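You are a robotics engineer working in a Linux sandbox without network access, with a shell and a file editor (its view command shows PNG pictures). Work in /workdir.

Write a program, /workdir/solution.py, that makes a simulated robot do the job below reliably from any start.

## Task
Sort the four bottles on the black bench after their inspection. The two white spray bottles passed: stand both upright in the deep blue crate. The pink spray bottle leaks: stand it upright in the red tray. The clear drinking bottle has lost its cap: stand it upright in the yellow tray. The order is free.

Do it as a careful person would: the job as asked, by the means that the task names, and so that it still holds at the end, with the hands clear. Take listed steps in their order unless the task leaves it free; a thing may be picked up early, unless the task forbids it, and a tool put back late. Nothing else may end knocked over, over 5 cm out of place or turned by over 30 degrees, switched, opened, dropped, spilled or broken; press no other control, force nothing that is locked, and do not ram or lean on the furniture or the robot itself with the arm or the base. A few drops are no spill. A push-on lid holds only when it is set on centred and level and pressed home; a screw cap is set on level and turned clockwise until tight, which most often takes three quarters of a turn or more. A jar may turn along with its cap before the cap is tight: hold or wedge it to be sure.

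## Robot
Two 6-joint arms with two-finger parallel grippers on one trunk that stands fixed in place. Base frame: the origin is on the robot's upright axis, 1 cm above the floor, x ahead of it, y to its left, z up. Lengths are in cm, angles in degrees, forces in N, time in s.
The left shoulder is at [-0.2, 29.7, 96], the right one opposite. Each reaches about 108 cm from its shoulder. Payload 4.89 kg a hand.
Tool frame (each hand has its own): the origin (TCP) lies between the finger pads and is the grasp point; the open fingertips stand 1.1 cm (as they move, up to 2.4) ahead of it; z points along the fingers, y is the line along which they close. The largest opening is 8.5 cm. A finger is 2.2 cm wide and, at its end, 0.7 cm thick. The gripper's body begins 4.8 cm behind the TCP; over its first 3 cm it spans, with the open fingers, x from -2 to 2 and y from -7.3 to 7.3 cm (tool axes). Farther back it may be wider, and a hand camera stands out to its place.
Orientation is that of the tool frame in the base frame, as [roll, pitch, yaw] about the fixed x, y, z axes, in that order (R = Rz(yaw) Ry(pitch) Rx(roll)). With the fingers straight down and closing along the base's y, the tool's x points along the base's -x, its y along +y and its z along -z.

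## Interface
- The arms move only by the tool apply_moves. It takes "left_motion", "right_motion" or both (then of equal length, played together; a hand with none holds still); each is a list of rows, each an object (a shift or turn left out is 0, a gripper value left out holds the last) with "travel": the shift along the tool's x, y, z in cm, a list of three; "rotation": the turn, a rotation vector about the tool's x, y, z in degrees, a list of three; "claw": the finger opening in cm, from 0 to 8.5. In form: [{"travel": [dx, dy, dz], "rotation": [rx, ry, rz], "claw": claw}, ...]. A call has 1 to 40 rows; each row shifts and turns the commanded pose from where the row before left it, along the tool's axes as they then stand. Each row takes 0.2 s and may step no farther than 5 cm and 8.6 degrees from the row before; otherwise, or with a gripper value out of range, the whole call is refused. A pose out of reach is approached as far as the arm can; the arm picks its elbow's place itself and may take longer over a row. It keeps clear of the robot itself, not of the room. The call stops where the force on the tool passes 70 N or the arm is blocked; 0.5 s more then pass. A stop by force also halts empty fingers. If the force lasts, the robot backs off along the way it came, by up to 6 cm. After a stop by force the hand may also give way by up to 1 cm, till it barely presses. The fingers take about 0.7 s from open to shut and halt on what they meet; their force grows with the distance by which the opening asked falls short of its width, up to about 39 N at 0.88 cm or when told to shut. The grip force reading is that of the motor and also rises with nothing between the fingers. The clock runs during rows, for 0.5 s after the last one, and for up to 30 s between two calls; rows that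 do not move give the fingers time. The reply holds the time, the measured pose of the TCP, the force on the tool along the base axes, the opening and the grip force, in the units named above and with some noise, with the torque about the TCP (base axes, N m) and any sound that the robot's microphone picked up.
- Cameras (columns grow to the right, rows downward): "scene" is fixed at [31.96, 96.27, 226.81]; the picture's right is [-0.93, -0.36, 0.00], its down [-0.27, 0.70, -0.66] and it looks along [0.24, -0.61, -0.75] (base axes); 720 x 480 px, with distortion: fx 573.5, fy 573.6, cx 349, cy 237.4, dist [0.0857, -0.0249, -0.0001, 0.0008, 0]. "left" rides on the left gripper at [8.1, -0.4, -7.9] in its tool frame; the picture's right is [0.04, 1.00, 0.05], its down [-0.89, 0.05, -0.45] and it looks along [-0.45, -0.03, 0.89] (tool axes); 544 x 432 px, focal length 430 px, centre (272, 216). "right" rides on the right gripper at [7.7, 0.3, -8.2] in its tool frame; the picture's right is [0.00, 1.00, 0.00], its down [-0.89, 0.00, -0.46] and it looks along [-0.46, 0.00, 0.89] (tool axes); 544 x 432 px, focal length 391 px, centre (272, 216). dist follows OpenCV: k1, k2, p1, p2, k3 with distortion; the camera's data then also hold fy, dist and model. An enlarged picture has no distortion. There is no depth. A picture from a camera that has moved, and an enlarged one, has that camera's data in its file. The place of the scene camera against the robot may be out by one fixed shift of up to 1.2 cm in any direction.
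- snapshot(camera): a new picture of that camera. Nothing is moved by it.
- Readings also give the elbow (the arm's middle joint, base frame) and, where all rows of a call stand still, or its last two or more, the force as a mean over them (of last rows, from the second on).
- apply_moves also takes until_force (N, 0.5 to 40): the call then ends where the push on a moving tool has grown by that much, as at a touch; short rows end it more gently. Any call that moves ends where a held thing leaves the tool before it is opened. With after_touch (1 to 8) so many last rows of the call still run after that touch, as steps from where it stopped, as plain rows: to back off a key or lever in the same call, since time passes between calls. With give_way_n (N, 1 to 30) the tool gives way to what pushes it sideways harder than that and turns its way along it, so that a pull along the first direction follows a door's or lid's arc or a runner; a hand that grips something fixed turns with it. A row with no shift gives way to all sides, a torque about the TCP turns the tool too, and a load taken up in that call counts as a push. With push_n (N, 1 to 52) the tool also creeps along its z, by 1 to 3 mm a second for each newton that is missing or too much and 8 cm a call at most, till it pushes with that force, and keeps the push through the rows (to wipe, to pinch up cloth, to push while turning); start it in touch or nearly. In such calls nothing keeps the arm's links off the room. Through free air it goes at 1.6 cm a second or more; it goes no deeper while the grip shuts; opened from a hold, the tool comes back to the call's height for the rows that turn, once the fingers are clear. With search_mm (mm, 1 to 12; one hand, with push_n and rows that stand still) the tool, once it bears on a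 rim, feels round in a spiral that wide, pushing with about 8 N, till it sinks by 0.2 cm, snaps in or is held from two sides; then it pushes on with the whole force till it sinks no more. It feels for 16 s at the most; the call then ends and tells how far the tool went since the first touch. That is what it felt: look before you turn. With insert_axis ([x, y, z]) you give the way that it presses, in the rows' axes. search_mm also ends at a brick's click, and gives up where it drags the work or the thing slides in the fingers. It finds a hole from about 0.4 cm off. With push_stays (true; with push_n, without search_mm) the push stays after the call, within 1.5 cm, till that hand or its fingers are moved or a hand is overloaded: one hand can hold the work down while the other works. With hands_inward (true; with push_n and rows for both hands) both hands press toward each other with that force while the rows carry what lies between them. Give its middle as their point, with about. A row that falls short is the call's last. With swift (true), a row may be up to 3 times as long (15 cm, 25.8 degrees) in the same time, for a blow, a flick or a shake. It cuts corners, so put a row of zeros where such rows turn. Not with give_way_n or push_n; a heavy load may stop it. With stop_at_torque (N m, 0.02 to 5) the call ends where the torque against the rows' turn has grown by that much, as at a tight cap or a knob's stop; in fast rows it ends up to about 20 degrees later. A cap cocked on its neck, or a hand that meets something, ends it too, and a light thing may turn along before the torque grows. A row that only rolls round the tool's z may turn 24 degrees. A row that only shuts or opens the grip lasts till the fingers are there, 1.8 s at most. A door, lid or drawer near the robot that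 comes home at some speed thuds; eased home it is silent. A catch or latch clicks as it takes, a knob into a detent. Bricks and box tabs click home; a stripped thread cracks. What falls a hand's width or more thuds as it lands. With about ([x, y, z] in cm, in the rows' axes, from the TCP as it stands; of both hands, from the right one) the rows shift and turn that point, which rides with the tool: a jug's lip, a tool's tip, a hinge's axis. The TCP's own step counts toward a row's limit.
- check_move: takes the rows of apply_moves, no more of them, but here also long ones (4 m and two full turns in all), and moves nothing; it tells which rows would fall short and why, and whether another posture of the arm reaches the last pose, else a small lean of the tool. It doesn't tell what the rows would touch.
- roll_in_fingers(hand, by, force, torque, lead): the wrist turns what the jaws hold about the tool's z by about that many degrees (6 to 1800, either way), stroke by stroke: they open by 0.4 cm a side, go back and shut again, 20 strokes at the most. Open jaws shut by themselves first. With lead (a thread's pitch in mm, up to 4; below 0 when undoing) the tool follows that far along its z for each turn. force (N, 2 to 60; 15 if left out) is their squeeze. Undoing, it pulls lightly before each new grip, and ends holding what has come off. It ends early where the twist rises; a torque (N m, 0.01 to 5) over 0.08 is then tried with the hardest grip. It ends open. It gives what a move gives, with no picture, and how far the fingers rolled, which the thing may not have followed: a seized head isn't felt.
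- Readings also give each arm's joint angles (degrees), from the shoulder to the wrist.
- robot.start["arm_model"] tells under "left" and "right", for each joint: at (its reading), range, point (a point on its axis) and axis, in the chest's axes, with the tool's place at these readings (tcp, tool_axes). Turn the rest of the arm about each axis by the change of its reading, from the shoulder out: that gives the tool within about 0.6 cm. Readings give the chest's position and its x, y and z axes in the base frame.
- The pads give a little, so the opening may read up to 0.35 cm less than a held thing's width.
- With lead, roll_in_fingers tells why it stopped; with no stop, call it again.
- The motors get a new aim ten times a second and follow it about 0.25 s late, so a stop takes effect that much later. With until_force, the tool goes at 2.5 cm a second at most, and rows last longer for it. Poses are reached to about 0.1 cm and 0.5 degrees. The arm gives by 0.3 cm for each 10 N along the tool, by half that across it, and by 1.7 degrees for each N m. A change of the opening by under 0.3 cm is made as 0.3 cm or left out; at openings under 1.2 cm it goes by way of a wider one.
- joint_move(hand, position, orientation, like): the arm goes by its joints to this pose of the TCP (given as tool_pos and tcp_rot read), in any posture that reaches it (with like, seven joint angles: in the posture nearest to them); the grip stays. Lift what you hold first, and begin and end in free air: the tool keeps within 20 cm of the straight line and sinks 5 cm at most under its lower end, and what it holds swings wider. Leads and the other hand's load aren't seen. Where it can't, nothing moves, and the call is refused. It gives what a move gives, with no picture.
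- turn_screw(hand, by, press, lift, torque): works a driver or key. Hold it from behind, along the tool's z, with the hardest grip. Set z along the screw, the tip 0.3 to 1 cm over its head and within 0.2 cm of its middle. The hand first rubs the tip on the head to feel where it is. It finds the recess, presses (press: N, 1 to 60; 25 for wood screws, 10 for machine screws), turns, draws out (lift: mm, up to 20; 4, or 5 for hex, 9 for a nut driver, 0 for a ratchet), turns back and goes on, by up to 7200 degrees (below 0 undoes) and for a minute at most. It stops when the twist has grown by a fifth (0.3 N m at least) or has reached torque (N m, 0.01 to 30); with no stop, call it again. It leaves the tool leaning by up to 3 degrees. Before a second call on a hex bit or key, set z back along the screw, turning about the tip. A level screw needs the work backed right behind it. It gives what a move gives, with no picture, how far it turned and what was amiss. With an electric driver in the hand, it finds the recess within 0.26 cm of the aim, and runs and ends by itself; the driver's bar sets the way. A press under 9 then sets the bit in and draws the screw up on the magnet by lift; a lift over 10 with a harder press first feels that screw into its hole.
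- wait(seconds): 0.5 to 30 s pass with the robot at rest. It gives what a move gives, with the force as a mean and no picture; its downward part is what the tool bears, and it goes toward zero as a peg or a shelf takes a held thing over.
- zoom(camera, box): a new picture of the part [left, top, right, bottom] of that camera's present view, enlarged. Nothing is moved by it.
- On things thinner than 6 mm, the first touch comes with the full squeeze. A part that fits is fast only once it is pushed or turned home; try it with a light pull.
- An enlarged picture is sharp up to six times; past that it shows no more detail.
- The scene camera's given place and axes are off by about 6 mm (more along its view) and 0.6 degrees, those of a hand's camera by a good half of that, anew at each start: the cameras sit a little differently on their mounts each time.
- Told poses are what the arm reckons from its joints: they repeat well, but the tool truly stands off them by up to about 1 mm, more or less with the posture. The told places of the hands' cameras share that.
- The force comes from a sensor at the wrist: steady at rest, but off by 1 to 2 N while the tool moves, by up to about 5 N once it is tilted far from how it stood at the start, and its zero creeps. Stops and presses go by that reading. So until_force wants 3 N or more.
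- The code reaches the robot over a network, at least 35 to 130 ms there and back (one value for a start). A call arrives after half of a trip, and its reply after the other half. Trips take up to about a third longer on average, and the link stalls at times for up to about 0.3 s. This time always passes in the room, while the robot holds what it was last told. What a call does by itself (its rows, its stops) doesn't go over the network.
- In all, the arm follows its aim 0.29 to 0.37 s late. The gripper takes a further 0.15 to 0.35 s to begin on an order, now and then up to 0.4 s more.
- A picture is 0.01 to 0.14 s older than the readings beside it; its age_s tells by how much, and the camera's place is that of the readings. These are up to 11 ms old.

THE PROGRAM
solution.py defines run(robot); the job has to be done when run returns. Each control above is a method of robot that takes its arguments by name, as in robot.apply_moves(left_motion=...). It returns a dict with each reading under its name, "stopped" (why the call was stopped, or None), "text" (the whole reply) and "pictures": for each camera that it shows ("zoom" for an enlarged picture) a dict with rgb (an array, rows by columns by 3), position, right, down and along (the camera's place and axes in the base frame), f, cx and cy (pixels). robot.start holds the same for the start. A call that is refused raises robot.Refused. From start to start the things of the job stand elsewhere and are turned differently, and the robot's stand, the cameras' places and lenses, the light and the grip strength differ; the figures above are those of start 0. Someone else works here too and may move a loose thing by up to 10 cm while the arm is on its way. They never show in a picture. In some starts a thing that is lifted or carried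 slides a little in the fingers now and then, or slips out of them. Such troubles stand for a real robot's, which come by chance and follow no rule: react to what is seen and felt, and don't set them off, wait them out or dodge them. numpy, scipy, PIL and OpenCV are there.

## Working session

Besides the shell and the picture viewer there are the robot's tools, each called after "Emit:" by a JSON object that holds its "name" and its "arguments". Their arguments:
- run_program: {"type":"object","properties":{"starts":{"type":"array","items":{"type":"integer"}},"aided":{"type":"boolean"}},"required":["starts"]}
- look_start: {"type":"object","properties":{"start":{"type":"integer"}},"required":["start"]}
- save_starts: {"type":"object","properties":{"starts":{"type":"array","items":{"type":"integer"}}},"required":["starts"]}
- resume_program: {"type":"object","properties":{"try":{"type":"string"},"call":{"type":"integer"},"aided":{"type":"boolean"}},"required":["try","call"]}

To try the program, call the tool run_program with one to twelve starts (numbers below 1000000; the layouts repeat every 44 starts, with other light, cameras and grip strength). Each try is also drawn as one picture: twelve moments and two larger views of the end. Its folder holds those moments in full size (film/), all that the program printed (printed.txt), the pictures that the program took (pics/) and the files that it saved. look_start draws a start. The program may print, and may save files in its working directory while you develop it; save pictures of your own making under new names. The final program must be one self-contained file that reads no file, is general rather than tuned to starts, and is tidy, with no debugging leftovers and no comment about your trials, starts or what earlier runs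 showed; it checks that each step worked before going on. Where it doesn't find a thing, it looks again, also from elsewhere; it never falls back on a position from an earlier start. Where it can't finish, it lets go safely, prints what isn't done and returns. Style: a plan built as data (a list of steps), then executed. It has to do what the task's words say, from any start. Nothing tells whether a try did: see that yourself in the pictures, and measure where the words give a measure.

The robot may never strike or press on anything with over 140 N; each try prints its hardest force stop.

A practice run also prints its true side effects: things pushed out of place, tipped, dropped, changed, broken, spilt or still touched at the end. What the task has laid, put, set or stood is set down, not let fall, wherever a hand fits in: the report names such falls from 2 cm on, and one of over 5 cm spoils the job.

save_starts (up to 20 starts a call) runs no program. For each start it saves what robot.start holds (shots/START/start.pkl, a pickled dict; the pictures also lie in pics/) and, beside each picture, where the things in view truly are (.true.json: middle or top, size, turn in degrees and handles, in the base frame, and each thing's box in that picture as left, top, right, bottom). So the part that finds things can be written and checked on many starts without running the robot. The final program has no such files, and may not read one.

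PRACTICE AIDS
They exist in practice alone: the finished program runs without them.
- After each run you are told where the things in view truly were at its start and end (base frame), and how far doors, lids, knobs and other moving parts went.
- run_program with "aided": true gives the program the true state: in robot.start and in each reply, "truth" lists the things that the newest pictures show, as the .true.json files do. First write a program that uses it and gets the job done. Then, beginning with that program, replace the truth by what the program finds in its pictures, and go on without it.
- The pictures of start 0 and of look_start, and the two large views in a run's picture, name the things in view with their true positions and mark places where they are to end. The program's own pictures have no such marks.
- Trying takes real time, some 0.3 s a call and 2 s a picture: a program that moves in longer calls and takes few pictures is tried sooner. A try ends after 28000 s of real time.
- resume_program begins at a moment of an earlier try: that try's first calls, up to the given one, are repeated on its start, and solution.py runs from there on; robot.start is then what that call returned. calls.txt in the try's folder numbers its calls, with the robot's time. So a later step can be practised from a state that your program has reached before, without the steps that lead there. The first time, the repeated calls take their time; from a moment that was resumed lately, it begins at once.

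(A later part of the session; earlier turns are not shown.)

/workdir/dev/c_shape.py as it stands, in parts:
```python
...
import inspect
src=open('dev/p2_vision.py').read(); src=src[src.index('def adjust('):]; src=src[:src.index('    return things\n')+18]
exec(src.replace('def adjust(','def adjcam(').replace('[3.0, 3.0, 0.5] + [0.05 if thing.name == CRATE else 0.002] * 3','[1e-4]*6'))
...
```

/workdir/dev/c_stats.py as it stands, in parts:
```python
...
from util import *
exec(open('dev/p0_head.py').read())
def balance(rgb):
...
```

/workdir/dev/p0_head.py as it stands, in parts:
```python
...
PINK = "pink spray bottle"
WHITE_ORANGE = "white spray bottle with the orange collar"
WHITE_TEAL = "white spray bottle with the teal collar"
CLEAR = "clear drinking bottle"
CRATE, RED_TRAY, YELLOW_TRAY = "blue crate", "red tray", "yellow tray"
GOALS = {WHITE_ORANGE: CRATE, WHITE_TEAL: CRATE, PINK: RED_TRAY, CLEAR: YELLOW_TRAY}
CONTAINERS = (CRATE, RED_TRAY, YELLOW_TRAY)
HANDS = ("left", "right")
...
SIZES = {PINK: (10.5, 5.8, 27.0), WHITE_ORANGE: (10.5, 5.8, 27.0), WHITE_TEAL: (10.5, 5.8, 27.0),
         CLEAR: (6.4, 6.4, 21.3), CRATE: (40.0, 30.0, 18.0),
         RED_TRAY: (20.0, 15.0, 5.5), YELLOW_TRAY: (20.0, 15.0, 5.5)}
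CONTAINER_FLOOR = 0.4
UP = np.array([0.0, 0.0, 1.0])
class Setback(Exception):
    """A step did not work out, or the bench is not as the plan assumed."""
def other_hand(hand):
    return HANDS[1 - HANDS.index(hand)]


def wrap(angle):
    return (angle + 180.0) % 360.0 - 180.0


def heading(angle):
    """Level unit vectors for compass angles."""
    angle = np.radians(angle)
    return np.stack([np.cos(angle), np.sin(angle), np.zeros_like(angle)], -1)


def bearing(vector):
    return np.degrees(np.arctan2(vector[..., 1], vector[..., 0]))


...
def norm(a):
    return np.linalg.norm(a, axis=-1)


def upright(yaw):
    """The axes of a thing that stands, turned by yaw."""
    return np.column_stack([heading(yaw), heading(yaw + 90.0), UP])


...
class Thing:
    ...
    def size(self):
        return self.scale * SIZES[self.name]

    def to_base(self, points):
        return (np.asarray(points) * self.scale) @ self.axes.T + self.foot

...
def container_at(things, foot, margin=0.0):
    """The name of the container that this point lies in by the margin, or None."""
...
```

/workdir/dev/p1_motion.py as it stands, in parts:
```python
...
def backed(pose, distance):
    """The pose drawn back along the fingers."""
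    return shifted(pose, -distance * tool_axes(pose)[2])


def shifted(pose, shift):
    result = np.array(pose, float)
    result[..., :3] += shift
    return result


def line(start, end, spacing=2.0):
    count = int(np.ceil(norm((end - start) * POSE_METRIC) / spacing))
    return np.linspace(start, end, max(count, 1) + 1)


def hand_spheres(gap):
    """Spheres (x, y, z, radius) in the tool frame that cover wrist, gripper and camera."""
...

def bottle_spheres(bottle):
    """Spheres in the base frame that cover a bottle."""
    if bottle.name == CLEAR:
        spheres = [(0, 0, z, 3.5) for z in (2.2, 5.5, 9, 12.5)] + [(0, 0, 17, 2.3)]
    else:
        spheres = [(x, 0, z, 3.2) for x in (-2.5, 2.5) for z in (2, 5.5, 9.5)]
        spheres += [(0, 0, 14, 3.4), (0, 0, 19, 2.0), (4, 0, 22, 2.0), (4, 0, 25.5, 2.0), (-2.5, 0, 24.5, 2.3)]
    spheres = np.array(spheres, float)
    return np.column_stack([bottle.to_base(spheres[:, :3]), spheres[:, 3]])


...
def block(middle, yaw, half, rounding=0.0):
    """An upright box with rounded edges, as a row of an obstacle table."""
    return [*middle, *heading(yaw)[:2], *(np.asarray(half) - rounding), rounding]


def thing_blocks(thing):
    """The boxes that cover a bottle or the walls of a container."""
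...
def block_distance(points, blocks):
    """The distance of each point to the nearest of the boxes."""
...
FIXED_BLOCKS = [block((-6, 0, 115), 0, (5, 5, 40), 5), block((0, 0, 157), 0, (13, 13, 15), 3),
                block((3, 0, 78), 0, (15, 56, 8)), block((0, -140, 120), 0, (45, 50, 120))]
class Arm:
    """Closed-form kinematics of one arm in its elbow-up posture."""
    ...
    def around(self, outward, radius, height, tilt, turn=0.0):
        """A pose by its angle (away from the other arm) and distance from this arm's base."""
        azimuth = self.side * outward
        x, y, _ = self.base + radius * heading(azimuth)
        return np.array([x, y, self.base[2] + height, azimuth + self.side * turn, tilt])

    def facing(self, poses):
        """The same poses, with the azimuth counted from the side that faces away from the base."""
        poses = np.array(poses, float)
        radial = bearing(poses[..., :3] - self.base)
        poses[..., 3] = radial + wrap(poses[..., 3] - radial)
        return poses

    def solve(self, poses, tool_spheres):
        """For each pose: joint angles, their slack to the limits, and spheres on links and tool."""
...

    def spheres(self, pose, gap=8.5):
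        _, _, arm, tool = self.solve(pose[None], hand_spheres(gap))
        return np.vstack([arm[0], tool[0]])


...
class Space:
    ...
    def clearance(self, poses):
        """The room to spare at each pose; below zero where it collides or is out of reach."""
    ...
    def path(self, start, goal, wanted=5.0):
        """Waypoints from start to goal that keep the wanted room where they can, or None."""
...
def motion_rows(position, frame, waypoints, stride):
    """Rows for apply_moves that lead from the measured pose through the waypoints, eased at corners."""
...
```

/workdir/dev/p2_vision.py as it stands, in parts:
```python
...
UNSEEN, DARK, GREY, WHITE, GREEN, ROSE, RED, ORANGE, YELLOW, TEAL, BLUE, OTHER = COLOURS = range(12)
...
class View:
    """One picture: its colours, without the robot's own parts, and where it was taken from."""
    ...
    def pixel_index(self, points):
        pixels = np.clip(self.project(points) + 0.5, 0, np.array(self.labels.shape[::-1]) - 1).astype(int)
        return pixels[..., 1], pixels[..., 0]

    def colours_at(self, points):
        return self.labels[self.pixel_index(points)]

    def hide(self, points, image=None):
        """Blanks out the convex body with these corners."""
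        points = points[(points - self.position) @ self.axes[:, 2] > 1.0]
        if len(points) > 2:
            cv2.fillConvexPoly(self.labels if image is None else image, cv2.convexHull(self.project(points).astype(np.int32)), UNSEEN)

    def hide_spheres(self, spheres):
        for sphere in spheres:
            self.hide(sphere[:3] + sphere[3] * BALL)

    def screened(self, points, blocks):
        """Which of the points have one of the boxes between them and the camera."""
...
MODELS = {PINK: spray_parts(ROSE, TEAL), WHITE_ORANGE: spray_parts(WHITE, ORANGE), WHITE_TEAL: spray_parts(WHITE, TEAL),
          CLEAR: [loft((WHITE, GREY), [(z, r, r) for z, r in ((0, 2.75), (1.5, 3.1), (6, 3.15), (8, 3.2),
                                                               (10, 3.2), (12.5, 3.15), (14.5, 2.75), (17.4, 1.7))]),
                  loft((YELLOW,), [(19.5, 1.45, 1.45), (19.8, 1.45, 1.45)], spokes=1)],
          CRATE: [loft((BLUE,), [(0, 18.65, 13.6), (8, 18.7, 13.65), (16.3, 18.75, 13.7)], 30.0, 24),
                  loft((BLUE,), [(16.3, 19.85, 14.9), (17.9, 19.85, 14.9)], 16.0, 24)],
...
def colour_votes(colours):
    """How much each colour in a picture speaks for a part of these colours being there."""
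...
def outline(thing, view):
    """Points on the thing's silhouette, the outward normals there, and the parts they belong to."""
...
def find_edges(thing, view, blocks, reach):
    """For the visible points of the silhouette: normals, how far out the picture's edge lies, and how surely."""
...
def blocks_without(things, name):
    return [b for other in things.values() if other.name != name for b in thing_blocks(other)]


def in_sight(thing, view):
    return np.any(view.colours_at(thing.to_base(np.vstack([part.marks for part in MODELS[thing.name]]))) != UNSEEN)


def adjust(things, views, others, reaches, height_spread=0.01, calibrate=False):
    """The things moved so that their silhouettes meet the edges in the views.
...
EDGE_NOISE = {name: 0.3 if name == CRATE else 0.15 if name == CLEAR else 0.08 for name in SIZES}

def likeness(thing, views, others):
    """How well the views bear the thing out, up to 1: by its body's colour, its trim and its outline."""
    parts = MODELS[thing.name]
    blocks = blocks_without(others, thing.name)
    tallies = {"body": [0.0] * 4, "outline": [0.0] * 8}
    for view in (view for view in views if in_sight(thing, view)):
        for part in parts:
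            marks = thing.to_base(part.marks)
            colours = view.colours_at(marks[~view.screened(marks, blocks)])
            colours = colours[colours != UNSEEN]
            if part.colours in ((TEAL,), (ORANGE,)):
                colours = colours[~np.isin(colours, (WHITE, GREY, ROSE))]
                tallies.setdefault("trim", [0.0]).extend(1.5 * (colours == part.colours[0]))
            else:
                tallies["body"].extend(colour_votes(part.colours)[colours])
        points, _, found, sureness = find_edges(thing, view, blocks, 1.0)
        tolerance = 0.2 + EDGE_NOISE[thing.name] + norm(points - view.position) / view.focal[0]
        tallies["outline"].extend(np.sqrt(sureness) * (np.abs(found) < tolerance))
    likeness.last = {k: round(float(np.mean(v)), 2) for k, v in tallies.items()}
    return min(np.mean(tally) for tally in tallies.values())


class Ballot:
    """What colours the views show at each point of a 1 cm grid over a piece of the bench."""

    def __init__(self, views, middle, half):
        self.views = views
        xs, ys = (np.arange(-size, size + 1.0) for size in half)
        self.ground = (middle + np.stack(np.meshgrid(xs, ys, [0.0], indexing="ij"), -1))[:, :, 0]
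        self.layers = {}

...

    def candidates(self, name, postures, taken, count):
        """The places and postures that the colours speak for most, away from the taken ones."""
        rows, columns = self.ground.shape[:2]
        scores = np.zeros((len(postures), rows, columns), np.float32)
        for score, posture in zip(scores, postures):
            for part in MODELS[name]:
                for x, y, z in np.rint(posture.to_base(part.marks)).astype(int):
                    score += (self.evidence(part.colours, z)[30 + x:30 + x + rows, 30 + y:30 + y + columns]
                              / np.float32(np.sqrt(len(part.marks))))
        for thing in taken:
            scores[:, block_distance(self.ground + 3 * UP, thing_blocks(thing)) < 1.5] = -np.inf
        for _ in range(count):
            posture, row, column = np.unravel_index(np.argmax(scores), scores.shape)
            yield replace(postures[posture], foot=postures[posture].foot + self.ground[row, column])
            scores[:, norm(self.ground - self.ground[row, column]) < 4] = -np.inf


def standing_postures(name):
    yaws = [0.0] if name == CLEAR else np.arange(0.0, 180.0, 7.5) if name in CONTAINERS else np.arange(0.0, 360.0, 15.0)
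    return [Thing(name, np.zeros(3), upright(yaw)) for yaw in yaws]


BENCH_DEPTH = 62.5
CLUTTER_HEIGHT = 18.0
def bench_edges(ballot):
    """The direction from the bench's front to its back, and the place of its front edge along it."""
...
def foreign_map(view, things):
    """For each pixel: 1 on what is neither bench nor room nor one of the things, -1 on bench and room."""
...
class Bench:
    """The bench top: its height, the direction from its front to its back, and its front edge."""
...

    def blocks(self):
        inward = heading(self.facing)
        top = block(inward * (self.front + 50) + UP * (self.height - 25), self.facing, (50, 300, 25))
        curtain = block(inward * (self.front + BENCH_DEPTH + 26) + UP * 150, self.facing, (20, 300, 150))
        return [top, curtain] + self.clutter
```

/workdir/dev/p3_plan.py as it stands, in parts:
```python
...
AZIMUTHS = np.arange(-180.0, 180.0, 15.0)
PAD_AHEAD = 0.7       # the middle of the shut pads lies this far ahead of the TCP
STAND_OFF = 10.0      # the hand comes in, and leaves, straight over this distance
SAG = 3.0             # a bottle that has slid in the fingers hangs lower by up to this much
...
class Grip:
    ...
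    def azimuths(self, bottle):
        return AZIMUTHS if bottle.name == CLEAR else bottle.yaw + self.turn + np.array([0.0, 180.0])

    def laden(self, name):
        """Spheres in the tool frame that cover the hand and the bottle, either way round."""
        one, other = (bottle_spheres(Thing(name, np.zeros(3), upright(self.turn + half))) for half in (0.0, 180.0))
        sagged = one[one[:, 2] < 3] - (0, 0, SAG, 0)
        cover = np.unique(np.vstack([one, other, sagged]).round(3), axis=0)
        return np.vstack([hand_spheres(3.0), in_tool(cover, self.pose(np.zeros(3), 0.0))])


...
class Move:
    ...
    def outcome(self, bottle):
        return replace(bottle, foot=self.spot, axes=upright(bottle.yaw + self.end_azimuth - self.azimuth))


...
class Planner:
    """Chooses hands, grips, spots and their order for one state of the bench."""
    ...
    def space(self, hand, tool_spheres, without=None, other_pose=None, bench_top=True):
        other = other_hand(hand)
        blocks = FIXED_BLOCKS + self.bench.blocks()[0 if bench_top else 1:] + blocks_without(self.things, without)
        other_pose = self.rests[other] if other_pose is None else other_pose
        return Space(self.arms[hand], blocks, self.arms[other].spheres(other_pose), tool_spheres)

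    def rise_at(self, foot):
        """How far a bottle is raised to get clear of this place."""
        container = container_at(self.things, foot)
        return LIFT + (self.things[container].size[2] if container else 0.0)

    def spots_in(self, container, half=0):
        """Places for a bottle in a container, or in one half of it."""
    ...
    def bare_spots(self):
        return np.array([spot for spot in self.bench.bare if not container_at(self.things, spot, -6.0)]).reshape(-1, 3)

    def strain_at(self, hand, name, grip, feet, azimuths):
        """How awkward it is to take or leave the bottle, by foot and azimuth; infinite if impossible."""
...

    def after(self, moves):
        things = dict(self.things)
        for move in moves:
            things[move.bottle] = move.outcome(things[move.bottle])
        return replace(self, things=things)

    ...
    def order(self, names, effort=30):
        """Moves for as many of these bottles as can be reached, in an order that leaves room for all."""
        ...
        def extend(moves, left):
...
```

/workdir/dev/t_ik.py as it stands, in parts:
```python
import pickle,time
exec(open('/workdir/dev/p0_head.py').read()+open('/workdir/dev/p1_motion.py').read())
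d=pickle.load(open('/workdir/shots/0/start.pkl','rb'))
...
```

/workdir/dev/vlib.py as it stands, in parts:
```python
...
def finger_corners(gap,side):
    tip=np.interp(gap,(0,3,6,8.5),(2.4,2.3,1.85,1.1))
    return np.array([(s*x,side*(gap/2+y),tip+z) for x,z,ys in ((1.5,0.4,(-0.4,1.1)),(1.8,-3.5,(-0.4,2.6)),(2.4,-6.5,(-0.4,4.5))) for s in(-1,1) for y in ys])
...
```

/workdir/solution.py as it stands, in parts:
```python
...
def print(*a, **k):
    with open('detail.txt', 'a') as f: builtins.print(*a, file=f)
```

```bash
cd /workdir && python3 - <<'E'
s=open('dev/p2_vision.py').read()
a=s.index('def likeness('); b=s.index('class Ballot:')
s=s[:a]+'''def likeness(thing, views, others, if_unseen=0.0):
    """How well the views bear the thing out, up to 1: the worst of its colours, its trim and its outline."""
    blocks = blocks_without(others, thing.name)
    body, trim, edges = [if_unseen] * 6, [0.7] * 2, [if_unseen] * 16
    for view in (view for view in views if in_sight(thing, view)):
        for part in MODELS[thing.name]:
            marks = thing.to_base(part.marks)
            colours = view.colours_at(marks[~view.screened(marks, blocks)])
            if part.colours in ((TEAL,), (ORANGE,)):
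                trim.extend(1.5 * (colours[~np.isin(colours, (UNSEEN, WHITE, GREY, ROSE))] == part.colours[0]))
            else:
                body.extend(colour_votes(part.colours)[colours[colours != UNSEEN]])
        points, _, found, sureness = find_edges(thing, view, blocks, 1.0)
        tolerance = 0.2 + EDGE_NOISE[thing.name] + norm(points - view.position) / view.focal[0]
        edges.extend(np.sqrt(sureness) * (np.abs(found) < tolerance))
    return min(np.mean(body), np.mean(trim), np.mean(edges))


'''+s[b:]
s=s.replace('''    def candidates(self, name, postures, taken, count):
        """The places and postures that the colours speak for most, away from the taken ones."""''','''    def candidates(self, postures, allowed, count):
        """The allowed places, and the postures there, that the colours speak for most."""''')
s=s.replace("for part in MODELS[name]:\n                for x, y, z","for part in MODELS[posture.name]:\n                for x, y, z")
a=s.index('        for thing in taken:'); b=s.index('def standing_postures')
s=s[:a]+'''        scores[:, ~allowed] = -np.inf
        for _ in range(count):
            index, row, column = np.unravel_index(np.argmax(scores), scores.shape)
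            yield replace(postures[index], foot=postures[index].foot + self.ground[row, column])
            alike = np.array([np.sum(posture.axes * postures[index].axes) > 2.0 for posture in postures])
            scores[alike[:, None, None] & (norm(self.ground - self.ground[row, column]) < 5)] = -np.inf


'''+s[b:]
s=s.rstrip('\n')+'''


def disc(radius):
    return cv2.getStructuringElement(cv2.MORPH_ELLIPSE, (2 * radius + 1, 2 * radius + 1))


ROUGH_FIT = (3.0, 2.0, 1.2, 0.8, 0.5, 0.4)
FINE_FIT = (1.2, 0.8, 0.5, 0.3)
CONVINCING = 0.45


class Scene:
    """What is known about the bench and the things on it, kept up to date from pictures."""

    def __init__(self, chest):
        self.corrections = {camera: np.zeros(6) for camera in (*HANDS, "scene")}
        unexplored = block(chest + (80, 0, 15), 0, (55, 200, 15))
        self.bench = Bench(chest[2] + 2.0, 0.0, 30.0, np.zeros((0, 3)), [unexplored])
        self.things = {}
        self.strayed = {}     # things that are no longer where they were, as last known

    def is_sorted(self, name):
        bottle = self.things.get(name)
        return bool(bottle) and bottle.lean < 8 and container_at(self.things, bottle.foot, 2.5) == GOALS[name]

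    def missing(self):
        return [name for name in SIZES if name not in self.things]

    def lose(self, name):
        self.strayed[name] = self.things.pop(name)

    def seated(self, thing):
        """The thing at the height at which it rests on the bench or in a container."""
        height = self.bench.height - thing.lowest()
        if thing.name in GOALS and container_at(self.things, thing.foot):
            height += CONTAINER_FLOOR
        return replace(thing, foot=np.array([*thing.foot[:2], height]))

    def locate(self, name, ballot, height_spread=0.2):
        """Searches the ballot's ground for a thing and notes it if it is there."""
        others = {key: thing for key, thing in self.things.items() if key != name}
        allowed = self.bench.holds(ballot.ground)
        for thing in others.values():
            allowed &= block_distance(ballot.ground + 3 * UP, thing_blocks(thing)) > 1.5
        guesses = ballot.candidates(standing_postures(name), allowed, 2 if name in CONTAINERS else 5)
        fits = [adjust([self.seated(guess)], ballot.views, others, ROUGH_FIT, height_spread)[0] for guess in guesses]
        scores = [likeness(fit, ballot.views, others) for fit in fits]
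        if max(scores) > CONVINCING:
            self.things[name] = fits[np.argmax(scores)]
            self.strayed.pop(name, None)

    def locate_near(self, name, views):
        middle = np.array([*self.strayed[name].foot[:2], self.bench.height])
        self.locate(name, Ballot(views, middle, (25, 25)))

    def survey(self, views):
        """Finds bench, things and clutter anew from views all over, and corrects the cameras by them."""
        def fresh_ballot():
            return Ballot(views, np.array([65.0, 15.0, self.bench.height]), (60, 115))

        self.things, self.strayed = {}, {}
        self.bench.facing, self.bench.front = bench_edges(fresh_ballot())
        for names, height_spread in ((CONTAINERS + (PINK,), 1.0), (SIZES, 0.3)):
            ballot = fresh_ballot()
            for name in names:
                if name not in self.things:
                    self.locate(name, ballot, height_spread)
            before = [self.seated(thing) for thing in self.things.values()]
            after = adjust(before, views, {}, ROUGH_FIT, 2.0, calibrate=True)
            self.bench.height += after[0].foot[2] - before[0].foot[2] if after else 0.0
            self.things = {thing.name: thing for thing in after}
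            self.things = {name: thing for name, thing in self.things.items()
                           if likeness(thing, views, self.things) > CONVINCING}
        self.map_clutter(fresh_ballot())

    def map_clutter(self, ballot):
        """Finds what else stands on the bench, and the places that are bare."""
        foreign = [foreign_map(view, self.things.values()) for view in ballot.views]
        votes = np.array([[image[view.pixel_index(ballot.ground + level * UP)]
                           for image, view in zip(foreign, ballot.views)] for level in (0, 3, 6, 9)])
        seen_bare = ((votes[0] < 0) & np.isin(ballot.colours(0), (DARK, GREY))).any(0)
        standing = ((votes > 0).sum(1) > 3 * (votes < 0).sum(1))[1:].all(0) & self.bench.holds(ballot.ground)
        for thing in self.things.values():
            distance = block_distance(ballot.ground, [block(thing.foot, thing.yaw, thing.size / 2)])
            standing &= distance > 3.0
            seen_bare |= (distance < 2.0) & (thing.name in GOALS)
        standing = cv2.morphologyEx(standing.astype(np.uint8), cv2.MORPH_OPEN, disc(1))
        bare = cv2.morphologyEx(seen_bare.astype(np.uint8), cv2.MORPH_CLOSE, disc(1)) * (1 - standing)
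        bare = cv2.erode(bare * self.bench.holds(ballot.ground), disc(7)) > 0
        self.bench.bare = ballot.ground[::5, ::5][bare[::5, ::5]]
        self.bench.clutter = []
        while standing.any():
            density = cv2.filter2D(standing.astype(np.float32), -1, disc(3)) * standing
            middle = ballot.ground[np.unravel_index(np.argmax(density), density.shape)]
            self.bench.clutter.append(block(middle, 0, (3.8, 3.8, CLUTTER_HEIGHT), 3.8))
            standing[norm(ballot.ground - middle) < 5] = 0

    def refit(self, name, views):
        """Measures a thing anew near where it is thought to be; false if the views do not show it there."""
        fit = adjust([self.seated(self.things[name])], views, self.things, FINE_FIT, 0.2)[0]
        if likeness(fit, views, self.things, 0.3) < CONVINCING:
            return False
        self.things[name] = fit
        return True

    def disproved(self, views, but=None):
        """The names of the things that these views show not to be where they are thought to be."""
        return [name for name, thing in self.things.items()
                if name != but and likeness(thing, views, self.things, 1.0) < 0.35]


'''
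s=s.replace('''    def blocks(self):
        inward''','''    def holds(self, points):
        return np.abs(points @ heading(self.facing) - self.front - BENCH_DEPTH / 2) < BENCH_DEPTH / 2

    def blocks(self):
        inward''')
open('dev/p2_vision.py','w').write(s)
s=open('dev/p0_head.py').read()
s=s.replace('''    def to_base(self, points):''','''    def lowest(self):
        """The height of its lowest point over the middle of its foot."""
        return -norm(self.axes[2, :2] * self.size[:2]) / 2

    def to_base(self, points):''')
open('dev/p0_head.py','w').write(s)
s=open('dev/p1_motion.py').read()
s=s.replace('''def bottle_spheres(bottle):''','''def finger_corners(gap, side):
    """The corners, in the tool frame, of a body that encloses one finger."""
    tip = np.interp(gap, (0, 3, 6, 8.5), (2.4, 2.3, 1.85, 1.1))
    sections = ((0.3, 1.45, 1.0), (-3.5, 1.55, 2.4), (-6.5, 2.2, 4.5))
    return np.array([(x, side * (gap / 2 + y), tip + z)
                     for z, half, thick in sections for x in (-half, half) for y in (-0.4, thick)])


def bottle_spheres(bottle):''')
open('dev/p1_motion.py','w').write(s)
E
cat > dev/p4_job.py <<'E'
# ---------------------------------------------------------------- the plan as steps

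# Poses for the survey: angle outward and distance from the arm's base, height, tilt and turn.
SWEEPS = {"left": [(50, 32, 52, 88, 0), (45, 54, 47, 74, -15), (10, 52, 44, 86, -75), (12, 54, 47, 74, 0),
                   (15, 32, 52, 88, 0), (-18, 32, 52, 88, 0), (-15, 54, 47, 74, 0), (-35, 52, 44, 86, 75),
                   (-42, 54, 47, 74, 10), (-45, 32, 52, 88, 0)],
          "right": [(35, 32, 52, 88, 0), (15, 54, 47, 74, 0), (5, 52, 44, 86, -75), (2, 32, 52, 88, 0),
                    (-28, 32, 52, 88, 0), (-15, 54, 47, 74, 0), (-35, 52, 44, 86, 75), (-42, 54, 47, 74, 10),
                    (-62, 54, 47, 74, 0), (-58, 32, 52, 88, 0)]}
REST = (25, 32, 50, 88)
MAX_ROUNDS = 24
MAX_SURVEYS = 4


def survey_steps(arms, offset):
    steps = [("withdraw", hand) for hand in HANDS]
    for hand in HANDS:
        steps.append(("rest", other_hand(hand)))
        steps += [("view_from", hand, arms[hand].around(outward + offset, *rest)) for outward, *rest in SWEEPS[hand]]
        steps.append(("view_scene",))
    return steps + [("survey",)]


def search_steps(name, viewpoints):
    steps = [("withdraw", hand) for hand in HANDS]
    for hand, pose in viewpoints:
        steps += [("rest", other_hand(hand)), ("view_from", hand, pose)]
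    return steps + [("view_scene",), ("search", name)]


def taking_steps(move):
    return [("rest", other_hand(move.hand)), ("approach", move), ("grip", move), ("lift", move)]


def leaving_steps(move):
    return [("carry", move), ("set_down", move), ("release", move), ("confirm", move)]


def closing_steps():
    return [("rest", hand) for hand in HANDS] + [("inspect",)]


# ---------------------------------------------------------------- execution

class Job:
    """Builds the plan from what is known and carries out its steps."""

    def __init__(self, robot):
        self.robot, self.readings = robot, robot.start
        self.arms = {hand: Arm(hand, robot.start) for hand in HANDS}
        self.rests = {hand: self.arms[hand].around(*REST) for hand in HANDS}
        self.scene = Scene(np.array(robot.start["chest position"]))
        self.views = []       # pictures gathered for the next survey or search
        self.surveys = 0
        self.searched = set()
        self.failures = []
        self.held = None      # the move whose bottle is in a hand
        self.inspected = False

    def planner(self):
        return Planner(self.arms, self.rests, self.scene.bench, self.scene.things, self.failures)

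    def plan(self):
        """The steps that are left to do, as far as they can be told now."""
        if self.held:
            return leaving_steps(self.planner().put_away(self.held))
        for name, last in self.scene.strayed.items():
            if name not in self.searched:
                return search_steps(name, self.viewpoints(last.foot))
        if self.scene.missing() and self.surveys < MAX_SURVEYS:
            return survey_steps(self.arms, (0, -9, 7, -4)[self.surveys])
        left = [name for name, goal in GOALS.items()
                if name in self.scene.things and goal in self.scene.things and not self.scene.is_sorted(name)]
        moves = self.planner().order(left)
        steps = [step for move in moves for step in taking_steps(move) + leaving_steps(move)]
        return steps + closing_steps() if steps or not self.inspected else []

    def execute(self, steps):
        self.views, self.inspected = [], False
        for action, *arguments in steps:
            try:
                getattr(self, action)(*arguments)
            except (Setback, self.robot.Refused) as trouble:
                print(f"{action}: {trouble}; planning anew")
                self.failures += [(move.bottle, move.hand, move.grip) for move in arguments if isinstance(move, Move)]
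                return

    # Moving and looking

    def frame(self, hand):
        return Rotation.from_euler("xyz", self.readings[f"{hand}_tcp_rot"], degrees=True).as_matrix()

    def pose(self, hand):
        frame = self.frame(hand)
        azimuth = bearing(frame[:, 1]) - 90.0
        tilt = np.degrees(np.arctan2(-frame[2, 2], frame[:, 2] @ heading(azimuth)))
        return self.arms[hand].facing([*self.readings[f"{hand}_tool_pos"], azimuth, tilt])

    def gap(self, hand):
        return self.readings[f"{hand}_finger_gap"]

    def load(self, hand):
        return -self.readings[f"{hand}_wrist_force"][2]

    def send(self, hand, rows, **options):
        self.readings = self.robot.apply_moves(**{f"{hand}_motion": rows}, **options)
        if self.held and self.gap(self.held.hand) < 1.5:
            self.after_slip()
        return self.readings["stopped"]

    def open_to(self, hand, gap):
        for _ in range(3):
            if abs(self.gap(hand) - gap) < 0.3:
                return
            self.send(hand, [{"claw": gap}, {}])
        raise Setback("the fingers do not open")

    def drive(self, hand, waypoints, stride, until_force=None):
        """Moves through the waypoints; true if it ended at a touch that was asked for."""
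        rows = motion_rows(self.pose(hand)[:3], self.frame(hand), [self.pose(hand), *waypoints], stride) + [{}]
        for first in range(0, len(rows), 40):
            stopped = self.send(hand, rows[first:first + 40], **({"until_force": until_force} if until_force else {}))
            if stopped and until_force:
                return True
            if stopped:
                raise Setback(stopped)
        if norm((self.pose(hand) - waypoints[-1])[:3]) > 1.5:
            raise Setback("the arm fell short")
        return False

    def space(self, hand):
        """What this hand has to keep clear of as things stand, with a wide berth round strayed ones."""
        held = self.held if self.held and self.held.hand == hand else None
        spheres = held.grip.laden(held.bottle) if held else hand_spheres(self.gap(hand))
        space = self.planner().space(hand, spheres, held and held.bottle, self.pose(other_hand(hand)))
        space.blocks += [block(last.foot, last.yaw, (*(last.size[:2] / 2 + 10), last.size[2]), 2)
                         for last in self.scene.strayed.values()]
        return space

    def travel(self, hand, goal):
        if norm(self.pose(hand) - goal) < 0.5:
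            return
        way = self.space(hand).path(self.pose(hand), goal)
        if way is None:
            raise Setback("there is no free way")
        self.drive(hand, way[1:], 3.0 if self.held else 4.5)

    def look(self, camera):
        view = View(camera, self.robot.snapshot(camera=camera)["pictures"][camera], self.scene.corrections[camera])
        for hand in HANDS:
            pose, gap = self.pose(hand), self.gap(hand)
            if hand == camera:
                for side in (-1, 1):
                    view.hide(finger_corners(gap, side) @ self.frame(hand).T + pose[:3])
            else:
                view.hide_spheres(self.arms[hand].spheres(pose, self.space(hand).tool_spheres) + (0, 0, 0, 1.2))
        return view

    def check_things(self, views, but=None):
        """Raises a setback if the views show that something was moved."""
        moved = self.scene.disproved(views, but)
        for name in moved:
            self.scene.lose(name)
            if self.held:
                self.scene.locate_near(name, views)
        if moved:
            raise Setback(f"the {' and the '.join(moved)} did not stay in place")

    def measure(self, name, views):
        """Measures a bottle closely; raises a setback if it is not where it was thought to be."""
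        if not self.scene.refit(name, views):
            self.scene.lose(name)
            raise Setback(f"the {name} is not where it should be")

    def viewpoints(self, foot):
        """Three high poses, well apart, from which a hand's camera looks at this place."""
        options = []
        for hand, arm in self.arms.items():
            poses = np.array([arm.around(outward, radius, height, 0) for outward in range(-70, 61, 10)
                              for radius, height in ((30, 52), (42, 50), (54, 47), (64, 42))])
            sight = foot + 12.0 * UP - poses[:, :3] - 8.0 * UP
            poses[:, 3] = bearing(sight)
            poses[:, 4] = np.degrees(np.arctan2(-sight[:, 2], norm(sight[:, :2]) + 8.0)) + 22.0
            poses = arm.facing(poses)
            free = self.planner().space(hand, hand_spheres(8.5)).clearance(poses) > 2.5
            rays = foot + 8.0 * UP + (poses[:, None, :3] - foot) * np.linspace(0.1, 0.6, 20)[:, None]
            blocked = block_distance(rays, FIXED_BLOCKS + blocks_without(self.scene.things, None)).min(1) < 1.5
            options += [(hand, pose, cost) for pose, cost in zip(poses[free], (norm(sight) + 60.0 * blocked)[free])]
        chosen = []
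        while options and len(chosen) < 3:
            chosen.append(min(options, key=lambda option: option[2])[:2])
            options = [option for option in options if norm((option[1] - chosen[-1][1])[:3]) > 22.0]
        return sorted(chosen, key=lambda option: option[0])

    def grip_pose(self, move):
        """The pose that takes the bottle where it was last measured."""
        bottle = self.scene.things[move.bottle]
        azimuth = min(move.grip.azimuths(bottle), key=lambda option: abs(wrap(option - move.azimuth)))
        return self.arms[move.hand].facing(move.grip.pose(bottle.foot, azimuth))

    def after_slip(self):
        """Notes that the held bottle has gone, lets it settle and takes the hand off it."""
        move, self.held = self.held, None
        below = np.array([*self.pose(move.hand)[:2], self.scene.bench.height])
        self.scene.things[move.bottle].foot = below
        self.scene.lose(move.bottle)
        self.open_to(move.hand, move.grip.opening)
        raise Setback(f"the {move.bottle} slipped out of the fingers")

    # The steps

    def withdraw(self, hand):
        """Brings a hand that is down among the things up above them, as steeply as the arm allows."""
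        pose = self.pose(hand)
        rise = self.scene.bench.height + 38.0 - pose[2]
        space = self.planner().space(hand, hand_spheres(self.gap(hand)), other_pose=self.pose(other_hand(hand)))
        for back in (0.0, 0.3, 0.6, 1.0):
            goal = shifted(pose, rise * (UP - back * heading(bearing(pose[:3] - self.arms[hand].base))))
            if rise > 1.0 and space.clearance(line(pose, goal)).min() >= min(space.clearance(pose) - 0.3, 0.5):
                self.drive(hand, [goal], 3.0)
                return

    def rest(self, hand):
        self.travel(hand, self.rests[hand])

    def view_from(self, hand, pose):
        self.open_to(hand, 8.5)
        if self.space(hand).clearance(pose) > 1.0:
            self.travel(hand, pose)
            self.views.append(self.look(hand))

    def view_scene(self):
        self.views.append(self.look("scene"))

    def survey(self):
        self.surveys += 1
        self.searched.clear()
        self.scene.survey(self.views)

    def search(self, name):
        self.scene.locate_near(name, self.views)
        if name in self.scene.strayed:
            self.searched.add(name)

    def approach(self, move):
        """Goes in front of the bottle and measures it from there, and again from half as far."""
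        self.open_to(move.hand, move.grip.opening)
        self.travel(move.hand, backed(self.grip_pose(move), STAND_OFF))
        views = [self.look(move.hand), self.look("scene")]
        self.measure(move.bottle, views)
        self.check_things(views, move.bottle)
        self.drive(move.hand, [backed(self.grip_pose(move), STAND_OFF / 2)], 2.0)
        views.append(self.look(move.hand))
        self.check_things(views[-1:])
        self.measure(move.bottle, views)

    def grip(self, move):
        hand, pose = move.hand, self.grip_pose(move)
        touched = self.drive(hand, [backed(pose, STAND_OFF / 2 - 0.5), pose], 1.5, until_force=7.0)
        if not touched:
            self.send(hand, [{"claw": 0.0}, {}])
        if touched or not 2.1 < self.gap(hand) < 3.8:
            self.open_to(hand, move.grip.opening)
            self.drive(hand, [backed(pose, STAND_OFF)], 2.0)
            self.scene.lose(move.bottle)
            raise Setback(f"the fingers did not close on the {move.bottle} as they should")
        self.held = replace(move, azimuth=pose[3])

    def lift(self, move):
        empty = self.load(move.hand)
        rise = self.planner().rise_at(self.scene.things[move.bottle].foot)
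        self.drive(move.hand, [shifted(self.pose(move.hand), UP * rise)], 1.0)

    def carry(self, move):
        self.travel(move.hand, self.planner().hover(move.hand, move.grip, move.spot, move.end_azimuth))
        self.check_things([self.look("scene")], move.bottle)

    def set_down(self, move):
        """Lowers the bottle until something takes its weight, which has to be at the height of the spot."""
        hand, hover, weight = move.hand, self.pose(move.hand), self.load(move.hand)
        down = self.arms[hand].facing(move.grip.pose(move.spot, move.end_azimuth))
        for _ in range(3):
            touched = self.drive(hand, [shifted(down, -2.0 * UP)], 1.0, until_force=4.0)
            if not touched or self.load(hand) < weight - 1.2:
                break
        if not touched or self.pose(hand)[2] > down[2] + SAG + 1.2:
            self.drive(hand, [hover], 1.5)
            raise Setback(f"the {move.bottle} did not land at the height of its place")

    def release(self, move):
        hand = move.hand
        self.scene.things[move.bottle] = replace(move, azimuth=self.held.azimuth).outcome(self.scene.things[move.bottle])
        self.held = None
        self.open_to(hand, move.grip.opening)
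        down = self.arms[hand].facing(move.grip.pose(move.spot, move.end_azimuth))
        self.drive(hand, [down, backed(down, STAND_OFF)], 2.0)

    def confirm(self, move):
        self.measure(move.bottle, [self.look(move.hand), self.look("scene")])

    def inspect(self):
        self.check_things([self.look(camera) for camera in (*HANDS, "scene")])
        self.inspected = True


def run(robot):
    job = Job(robot)
    for _ in range(MAX_ROUNDS):
        steps = job.plan()
        if not steps:
            break
        job.execute(steps)
    undone = [name for name in GOALS if not job.scene.is_sorted(name)]
    for name in undone:
        print(f"Not done: the {name} does not stand in the {GOALS[name]}.")
    if not undone:
        print("All four bottles stand where they belong.")
E
python3 - <<'E'
s=open('/workdir/dev/p1_motion.py').read()
s=s.replace('''    def spheres(self, pose, gap=8.5):
        _, _, arm, tool = self.solve(pose[None], hand_spheres(gap))''','''    def spheres(self, pose, tool_spheres):
        _, _, arm, tool = self.solve(pose[None], tool_spheres)''')
open('/workdir/dev/p1_motion.py','w').write(s)
s=open('/workdir/dev/p3_plan.py').read()
s=s.replace("spheres(other_pose), tool","spheres(other_pose, hand_spheres(8.5)), tool")
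s=s.replace('''    def after(self, moves):''','''    def put_away(self, move):
        """Where to leave a bottle that is already held: at home if there is room, else on the bare bench."""
        goal = GOALS[move.bottle]
        for spots in ([self.spots_in(goal)] if goal in self.things else []) + [self.bare_spots()]:
            costs = self.strain_at(move.hand, move.bottle, move.grip, spots, AZIMUTHS)
            if np.isfinite(costs).any():
                spot, turn = np.unravel_index(np.argmin(costs), costs.shape)
                return replace(move, spot=spots[spot], end_azimuth=AZIMUTHS[turn])
        return replace(move, spot=self.things[move.bottle].foot, end_azimuth=move.azimuth)

    def after(self, moves):''')
open('/workdir/dev/p3_plan.py','w').write(s)
E
cat > dev/hook.py <<'E'


# ---- practice-only recorder
import pickle as _pk, time as _time
_run = run
def _note(*a):
    with open('detail.txt', 'a') as f: print(*a, file=f)
_S = {PINK:'pink',WHITE_ORANGE:'w-or',WHITE_TEAL:'w-tl',CLEAR:'clear',CRATE:'crate',RED_TRAY:'red',YELLOW_TRAY:'yel'}
def run(robot):
    import copy
    log = []; cur = [None]; lines = []
    snap = robot.snapshot
    class R:
        Refused = robot.Refused
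        start = robot.start
        def __getattr__(s, k): return getattr(robot, k)
        def snapshot(s, camera):
            r = snap(camera=camera); j = cur[0]
            p = dict(r['pictures'][camera]); p['rgb'] = cv2.imencode('.png', p['rgb'])[1]
            log.append(dict(cam=camera, tag=cur[1], pic=p, truth=r.get('truth'), held=j.held and (j.held.bottle, j.held.hand, vars(j.held.grip)),
                 r={k: v for k, v in j.readings.items() if k not in ('pictures', 'truth', 'arm_model')},
                 corr=copy.deepcopy(j.scene.corrections), bench=copy.deepcopy(vars(j.scene.bench)), belief={n: copy.deepcopy(vars(t)) for n, t in j.scene.things.items()}))
            return r
    def wrapped(name):
        f = getattr(Job, name)
        def g(j, *a):
            cur[:] = [j, name]; t = _time.process_time()
            try:
                out = f(j, *a)
                if name == 'plan' and globals().get('SURVEY_ONLY') and j.surveys and not j.scene.missing(): j.look('scene'); return []
                return out
            finally:
                m = a[0] if a and isinstance(a[0], Move) else None
                dt = _time.process_time() - t
                if m:
                    p = j.pose(m.hand); x = ''
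                    tr = [t for t in j.readings.get('truth') or [] if t['name'] in ('spray bottle', 'water bottle')]
                    if tr and name != 'confirm':
                        b = min(tr, key=lambda t: norm(np.array(t['centre'][:2]) - p[:2])); c = np.array([*b['centre'][:2], b['foot_top_z'][0] + m.grip.height])
                        if b['name'] == 'spray bottle': c += 0.28 * heading(b['yaw'])
                        x = 'off %s tilt %s h %.1f' % (((c - backed(p, -PAD_AHEAD)[:3]) @ upright(p[3])).round(1), b['tilt'], b['foot_top_z'][0] - j.scene.bench.height)
                    if name == 'approach': _note(_S[m.bottle], m.hand, 'h%.1f turn%d tilt%d' % (m.grip.height, m.grip.turn, m.grip.tilt), 'az %d>%d' % (wrap(m.azimuth), m.end_azimuth), m.spot.round(), 'cost %.1f' % m.cost)
                    _note('  ', name, j.readings['clock'], 'pic', len(log), 'gap', j.gap(m.hand), 'F', j.readings[m.hand + '_wrist_force'], x)
                elif name in ('plan', 'survey', 'search'): _note(name, a, j.readings['clock'], 'cpu %.1f' % dt, 'missing', [_S[n] for n in j.scene.missing()])
        setattr(Job, name, g)
    for n in 'plan survey search view_from view_scene approach grip lift carry set_down release confirm inspect stand_up'.split():
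        if hasattr(Job, n): wrapped(n)
    try: _run(R())
    finally: _pk.dump(dict(log=log, start=dict(robot.start)), open('log.pkl', 'wb'))
E
cat > dev/build.sh <<'E'
#!/bin/bash
cd /workdir; cat dev/{p0_head,p1_motion,p2_vision,p3_plan,p4_job}.py > solution.py
for f in "$@"; do cat dev/$f.py >> solution.py; done
python3 -c "import solution"; wc -l solution.py
E
chmod +x dev/build.sh; dev/build.sh hook; df -h /workdir | tail -1
```

```text
1481 solution.py
/dev/vda        252G  2.8G   79G   4% /
```

Emit:
{"name": "run_program", "arguments": {"starts": [0,7], "aided": true}}

```text
start 0: the program ran to its end; ended at 700 s after 281 calls; force stops 0; side effects: none; picture: runs/010_start0/film.png
truly, at the start (base frame, cm): spray bottle middle [77.3, -6.4, 110.5], turned -26.0 degrees; parts tray middle [95.3, -33.6, 99.8], turned 173.0 degrees; spray bottle middle [53.9, -0.6, 110.5], turned -136.0 degrees; grey tote middle [81.3, 38.1, 105.5], turned -11.0 degrees; spray bottle middle [76.2, -47.8, 110.5], turned -17.0 degrees; water bottle middle [90.8, -7.5, 107.7], turned 56.0 degrees; parts tray middle [50.9, 31.6, 99.8], turned 90.0 degrees; second spray bottle trigger middle [56.5, 2.0, 119.5], turned to -0.0 degrees (shut 0.0, open 20.0); spray bottle trigger middle [74.0, -4.8, 119.5], turned to -0.0 degrees (shut 0.0, open 20.0)
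truly, at the end (base frame, cm): spray bottle middle [94.6, -33.5, 110.9], turned -29.0 degrees; parts tray middle [95.3, -33.6, 99.8], turned 173.0 degrees; spray bottle middle [87.1, 37.4, 110.9], turned -86.0 degrees; grey tote middle [81.3, 38.1, 105.5], turned -11.0 degrees; spray bottle middle [71.0, 39.4, 110.9], turned 73.0 degrees; water bottle middle [50.7, 31.4, 108.1], turned 98.0 degrees; parts tray middle [50.9, 31.6, 99.8], turned 90.0 degrees; third spray bottle trigger middle [69.9, 35.9, 119.9], turned to -0.0 degrees (shut 0.0, open 20.0)
truly, parts that move: second spray bottle trigger turns from 0 (shut) to 20 (open) degrees: -0 at the start, -0 to -0 on the way, -0 at the end; spray bottle trigger turns from 0 (shut) to 20 (open) degrees: -0 at the start, -0 to -0 on the way, -0 at the end; third spray bottle trigger turns from 0 (shut) to 20 (open) degrees: -0 at the start, -0 to -0 on the way, -0 at the end
approach: the clear drinking bottle did not stay in place; planning anew
approach: the yellow tray did not stay in place; planning anew
approach: the pink spray bottle and the yellow tray did not stay in place; planning anew
approach: the yellow tray did not stay in place; planning anew
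approach: the white spray bottle with the teal collar is not where it should be; planning anew
confirm: the clear drinking bottle is not where it should be; planning anew
inspect: the clear drinking bottle did not stay in place; planning anew
inspect: the clear drinking bottle did not stay in place; planning anew
inspect: the clear drinking bottle did not stay in place; planning anew
inspect: the clear drinking bottle did not stay in place; planning anew
inspect: the clear drinking bottle did not stay in place; planning anew
Not done: the clear drinking bottle does not stand in the yellow tray.

start 7: the program ran to its end; ended at 244 s after 115 calls; force stops 0; side effects: none; picture: runs/010_start7/film.png
truly, at the start (base frame, cm): spray bottle middle [79.2, 44.4, 111.9], turned 140.0 degrees; parts tray middle [105.0, 51.8, 101.2], turned -151.0 degrees; spray bottle middle [83.4, 9.4, 111.9], turned -93.0 degrees; grey tote middle [47.6, 68.1, 107.3], turned 56.0 degrees; spray bottle middle [67.6, 25.2, 111.9], turned 20.0 degrees; water bottle middle [86.6, 70.2, 109.1], turned -101.0 degrees; parts tray middle [61.1, 40.3, 101.2], turned -142.0 degrees; third spray bottle trigger middle [64.2, 24.0, 120.9], turned to -0.0 degrees (shut 0.0, open 20.0)
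truly, at the end (base frame, cm): spray bottle middle [103.1, 50.4, 112.3], turned 89.0 degrees; parts tray middle [105.0, 51.8, 101.2], turned -151.0 degrees; spray bottle middle [48.8, 59.5, 112.3], turned -120.0 degrees; grey tote middle [47.6, 68.1, 107.3], turned 56.0 degrees; spray bottle middle [51.3, 73.3, 112.3], turned 125.0 degrees; water bottle middle [61.1, 40.1, 109.5], turned -164.0 degrees; parts tray middle [61.1, 40.3, 101.2], turned -142.0 degrees; second spray bottle trigger middle [50.6, 62.7, 121.3], turned to -0.0 degrees (shut 0.0, open 20.0); third spray bottle trigger middle [53.5, 70.3, 121.3], turned to -0.0 degrees (shut 0.0, open 20.0)
truly, parts that move: third spray bottle trigger turns from 0 (shut) to 20 (open) degrees: -0 at the start, -0 to -0 on the way, -0 at the end; spray bottle trigger turns from 0 (shut) to 20 (open) degrees: -0 at the start, -0 to -0 on the way, -0 at the end; second spray bottle trigger turns from 0 (shut) to 20 (open) degrees: -0 at the start, -0 to -0 on the way, -0 at the end
carry: the yellow tray did not stay in place; planning anew
All four bottles stand where they belong.
```

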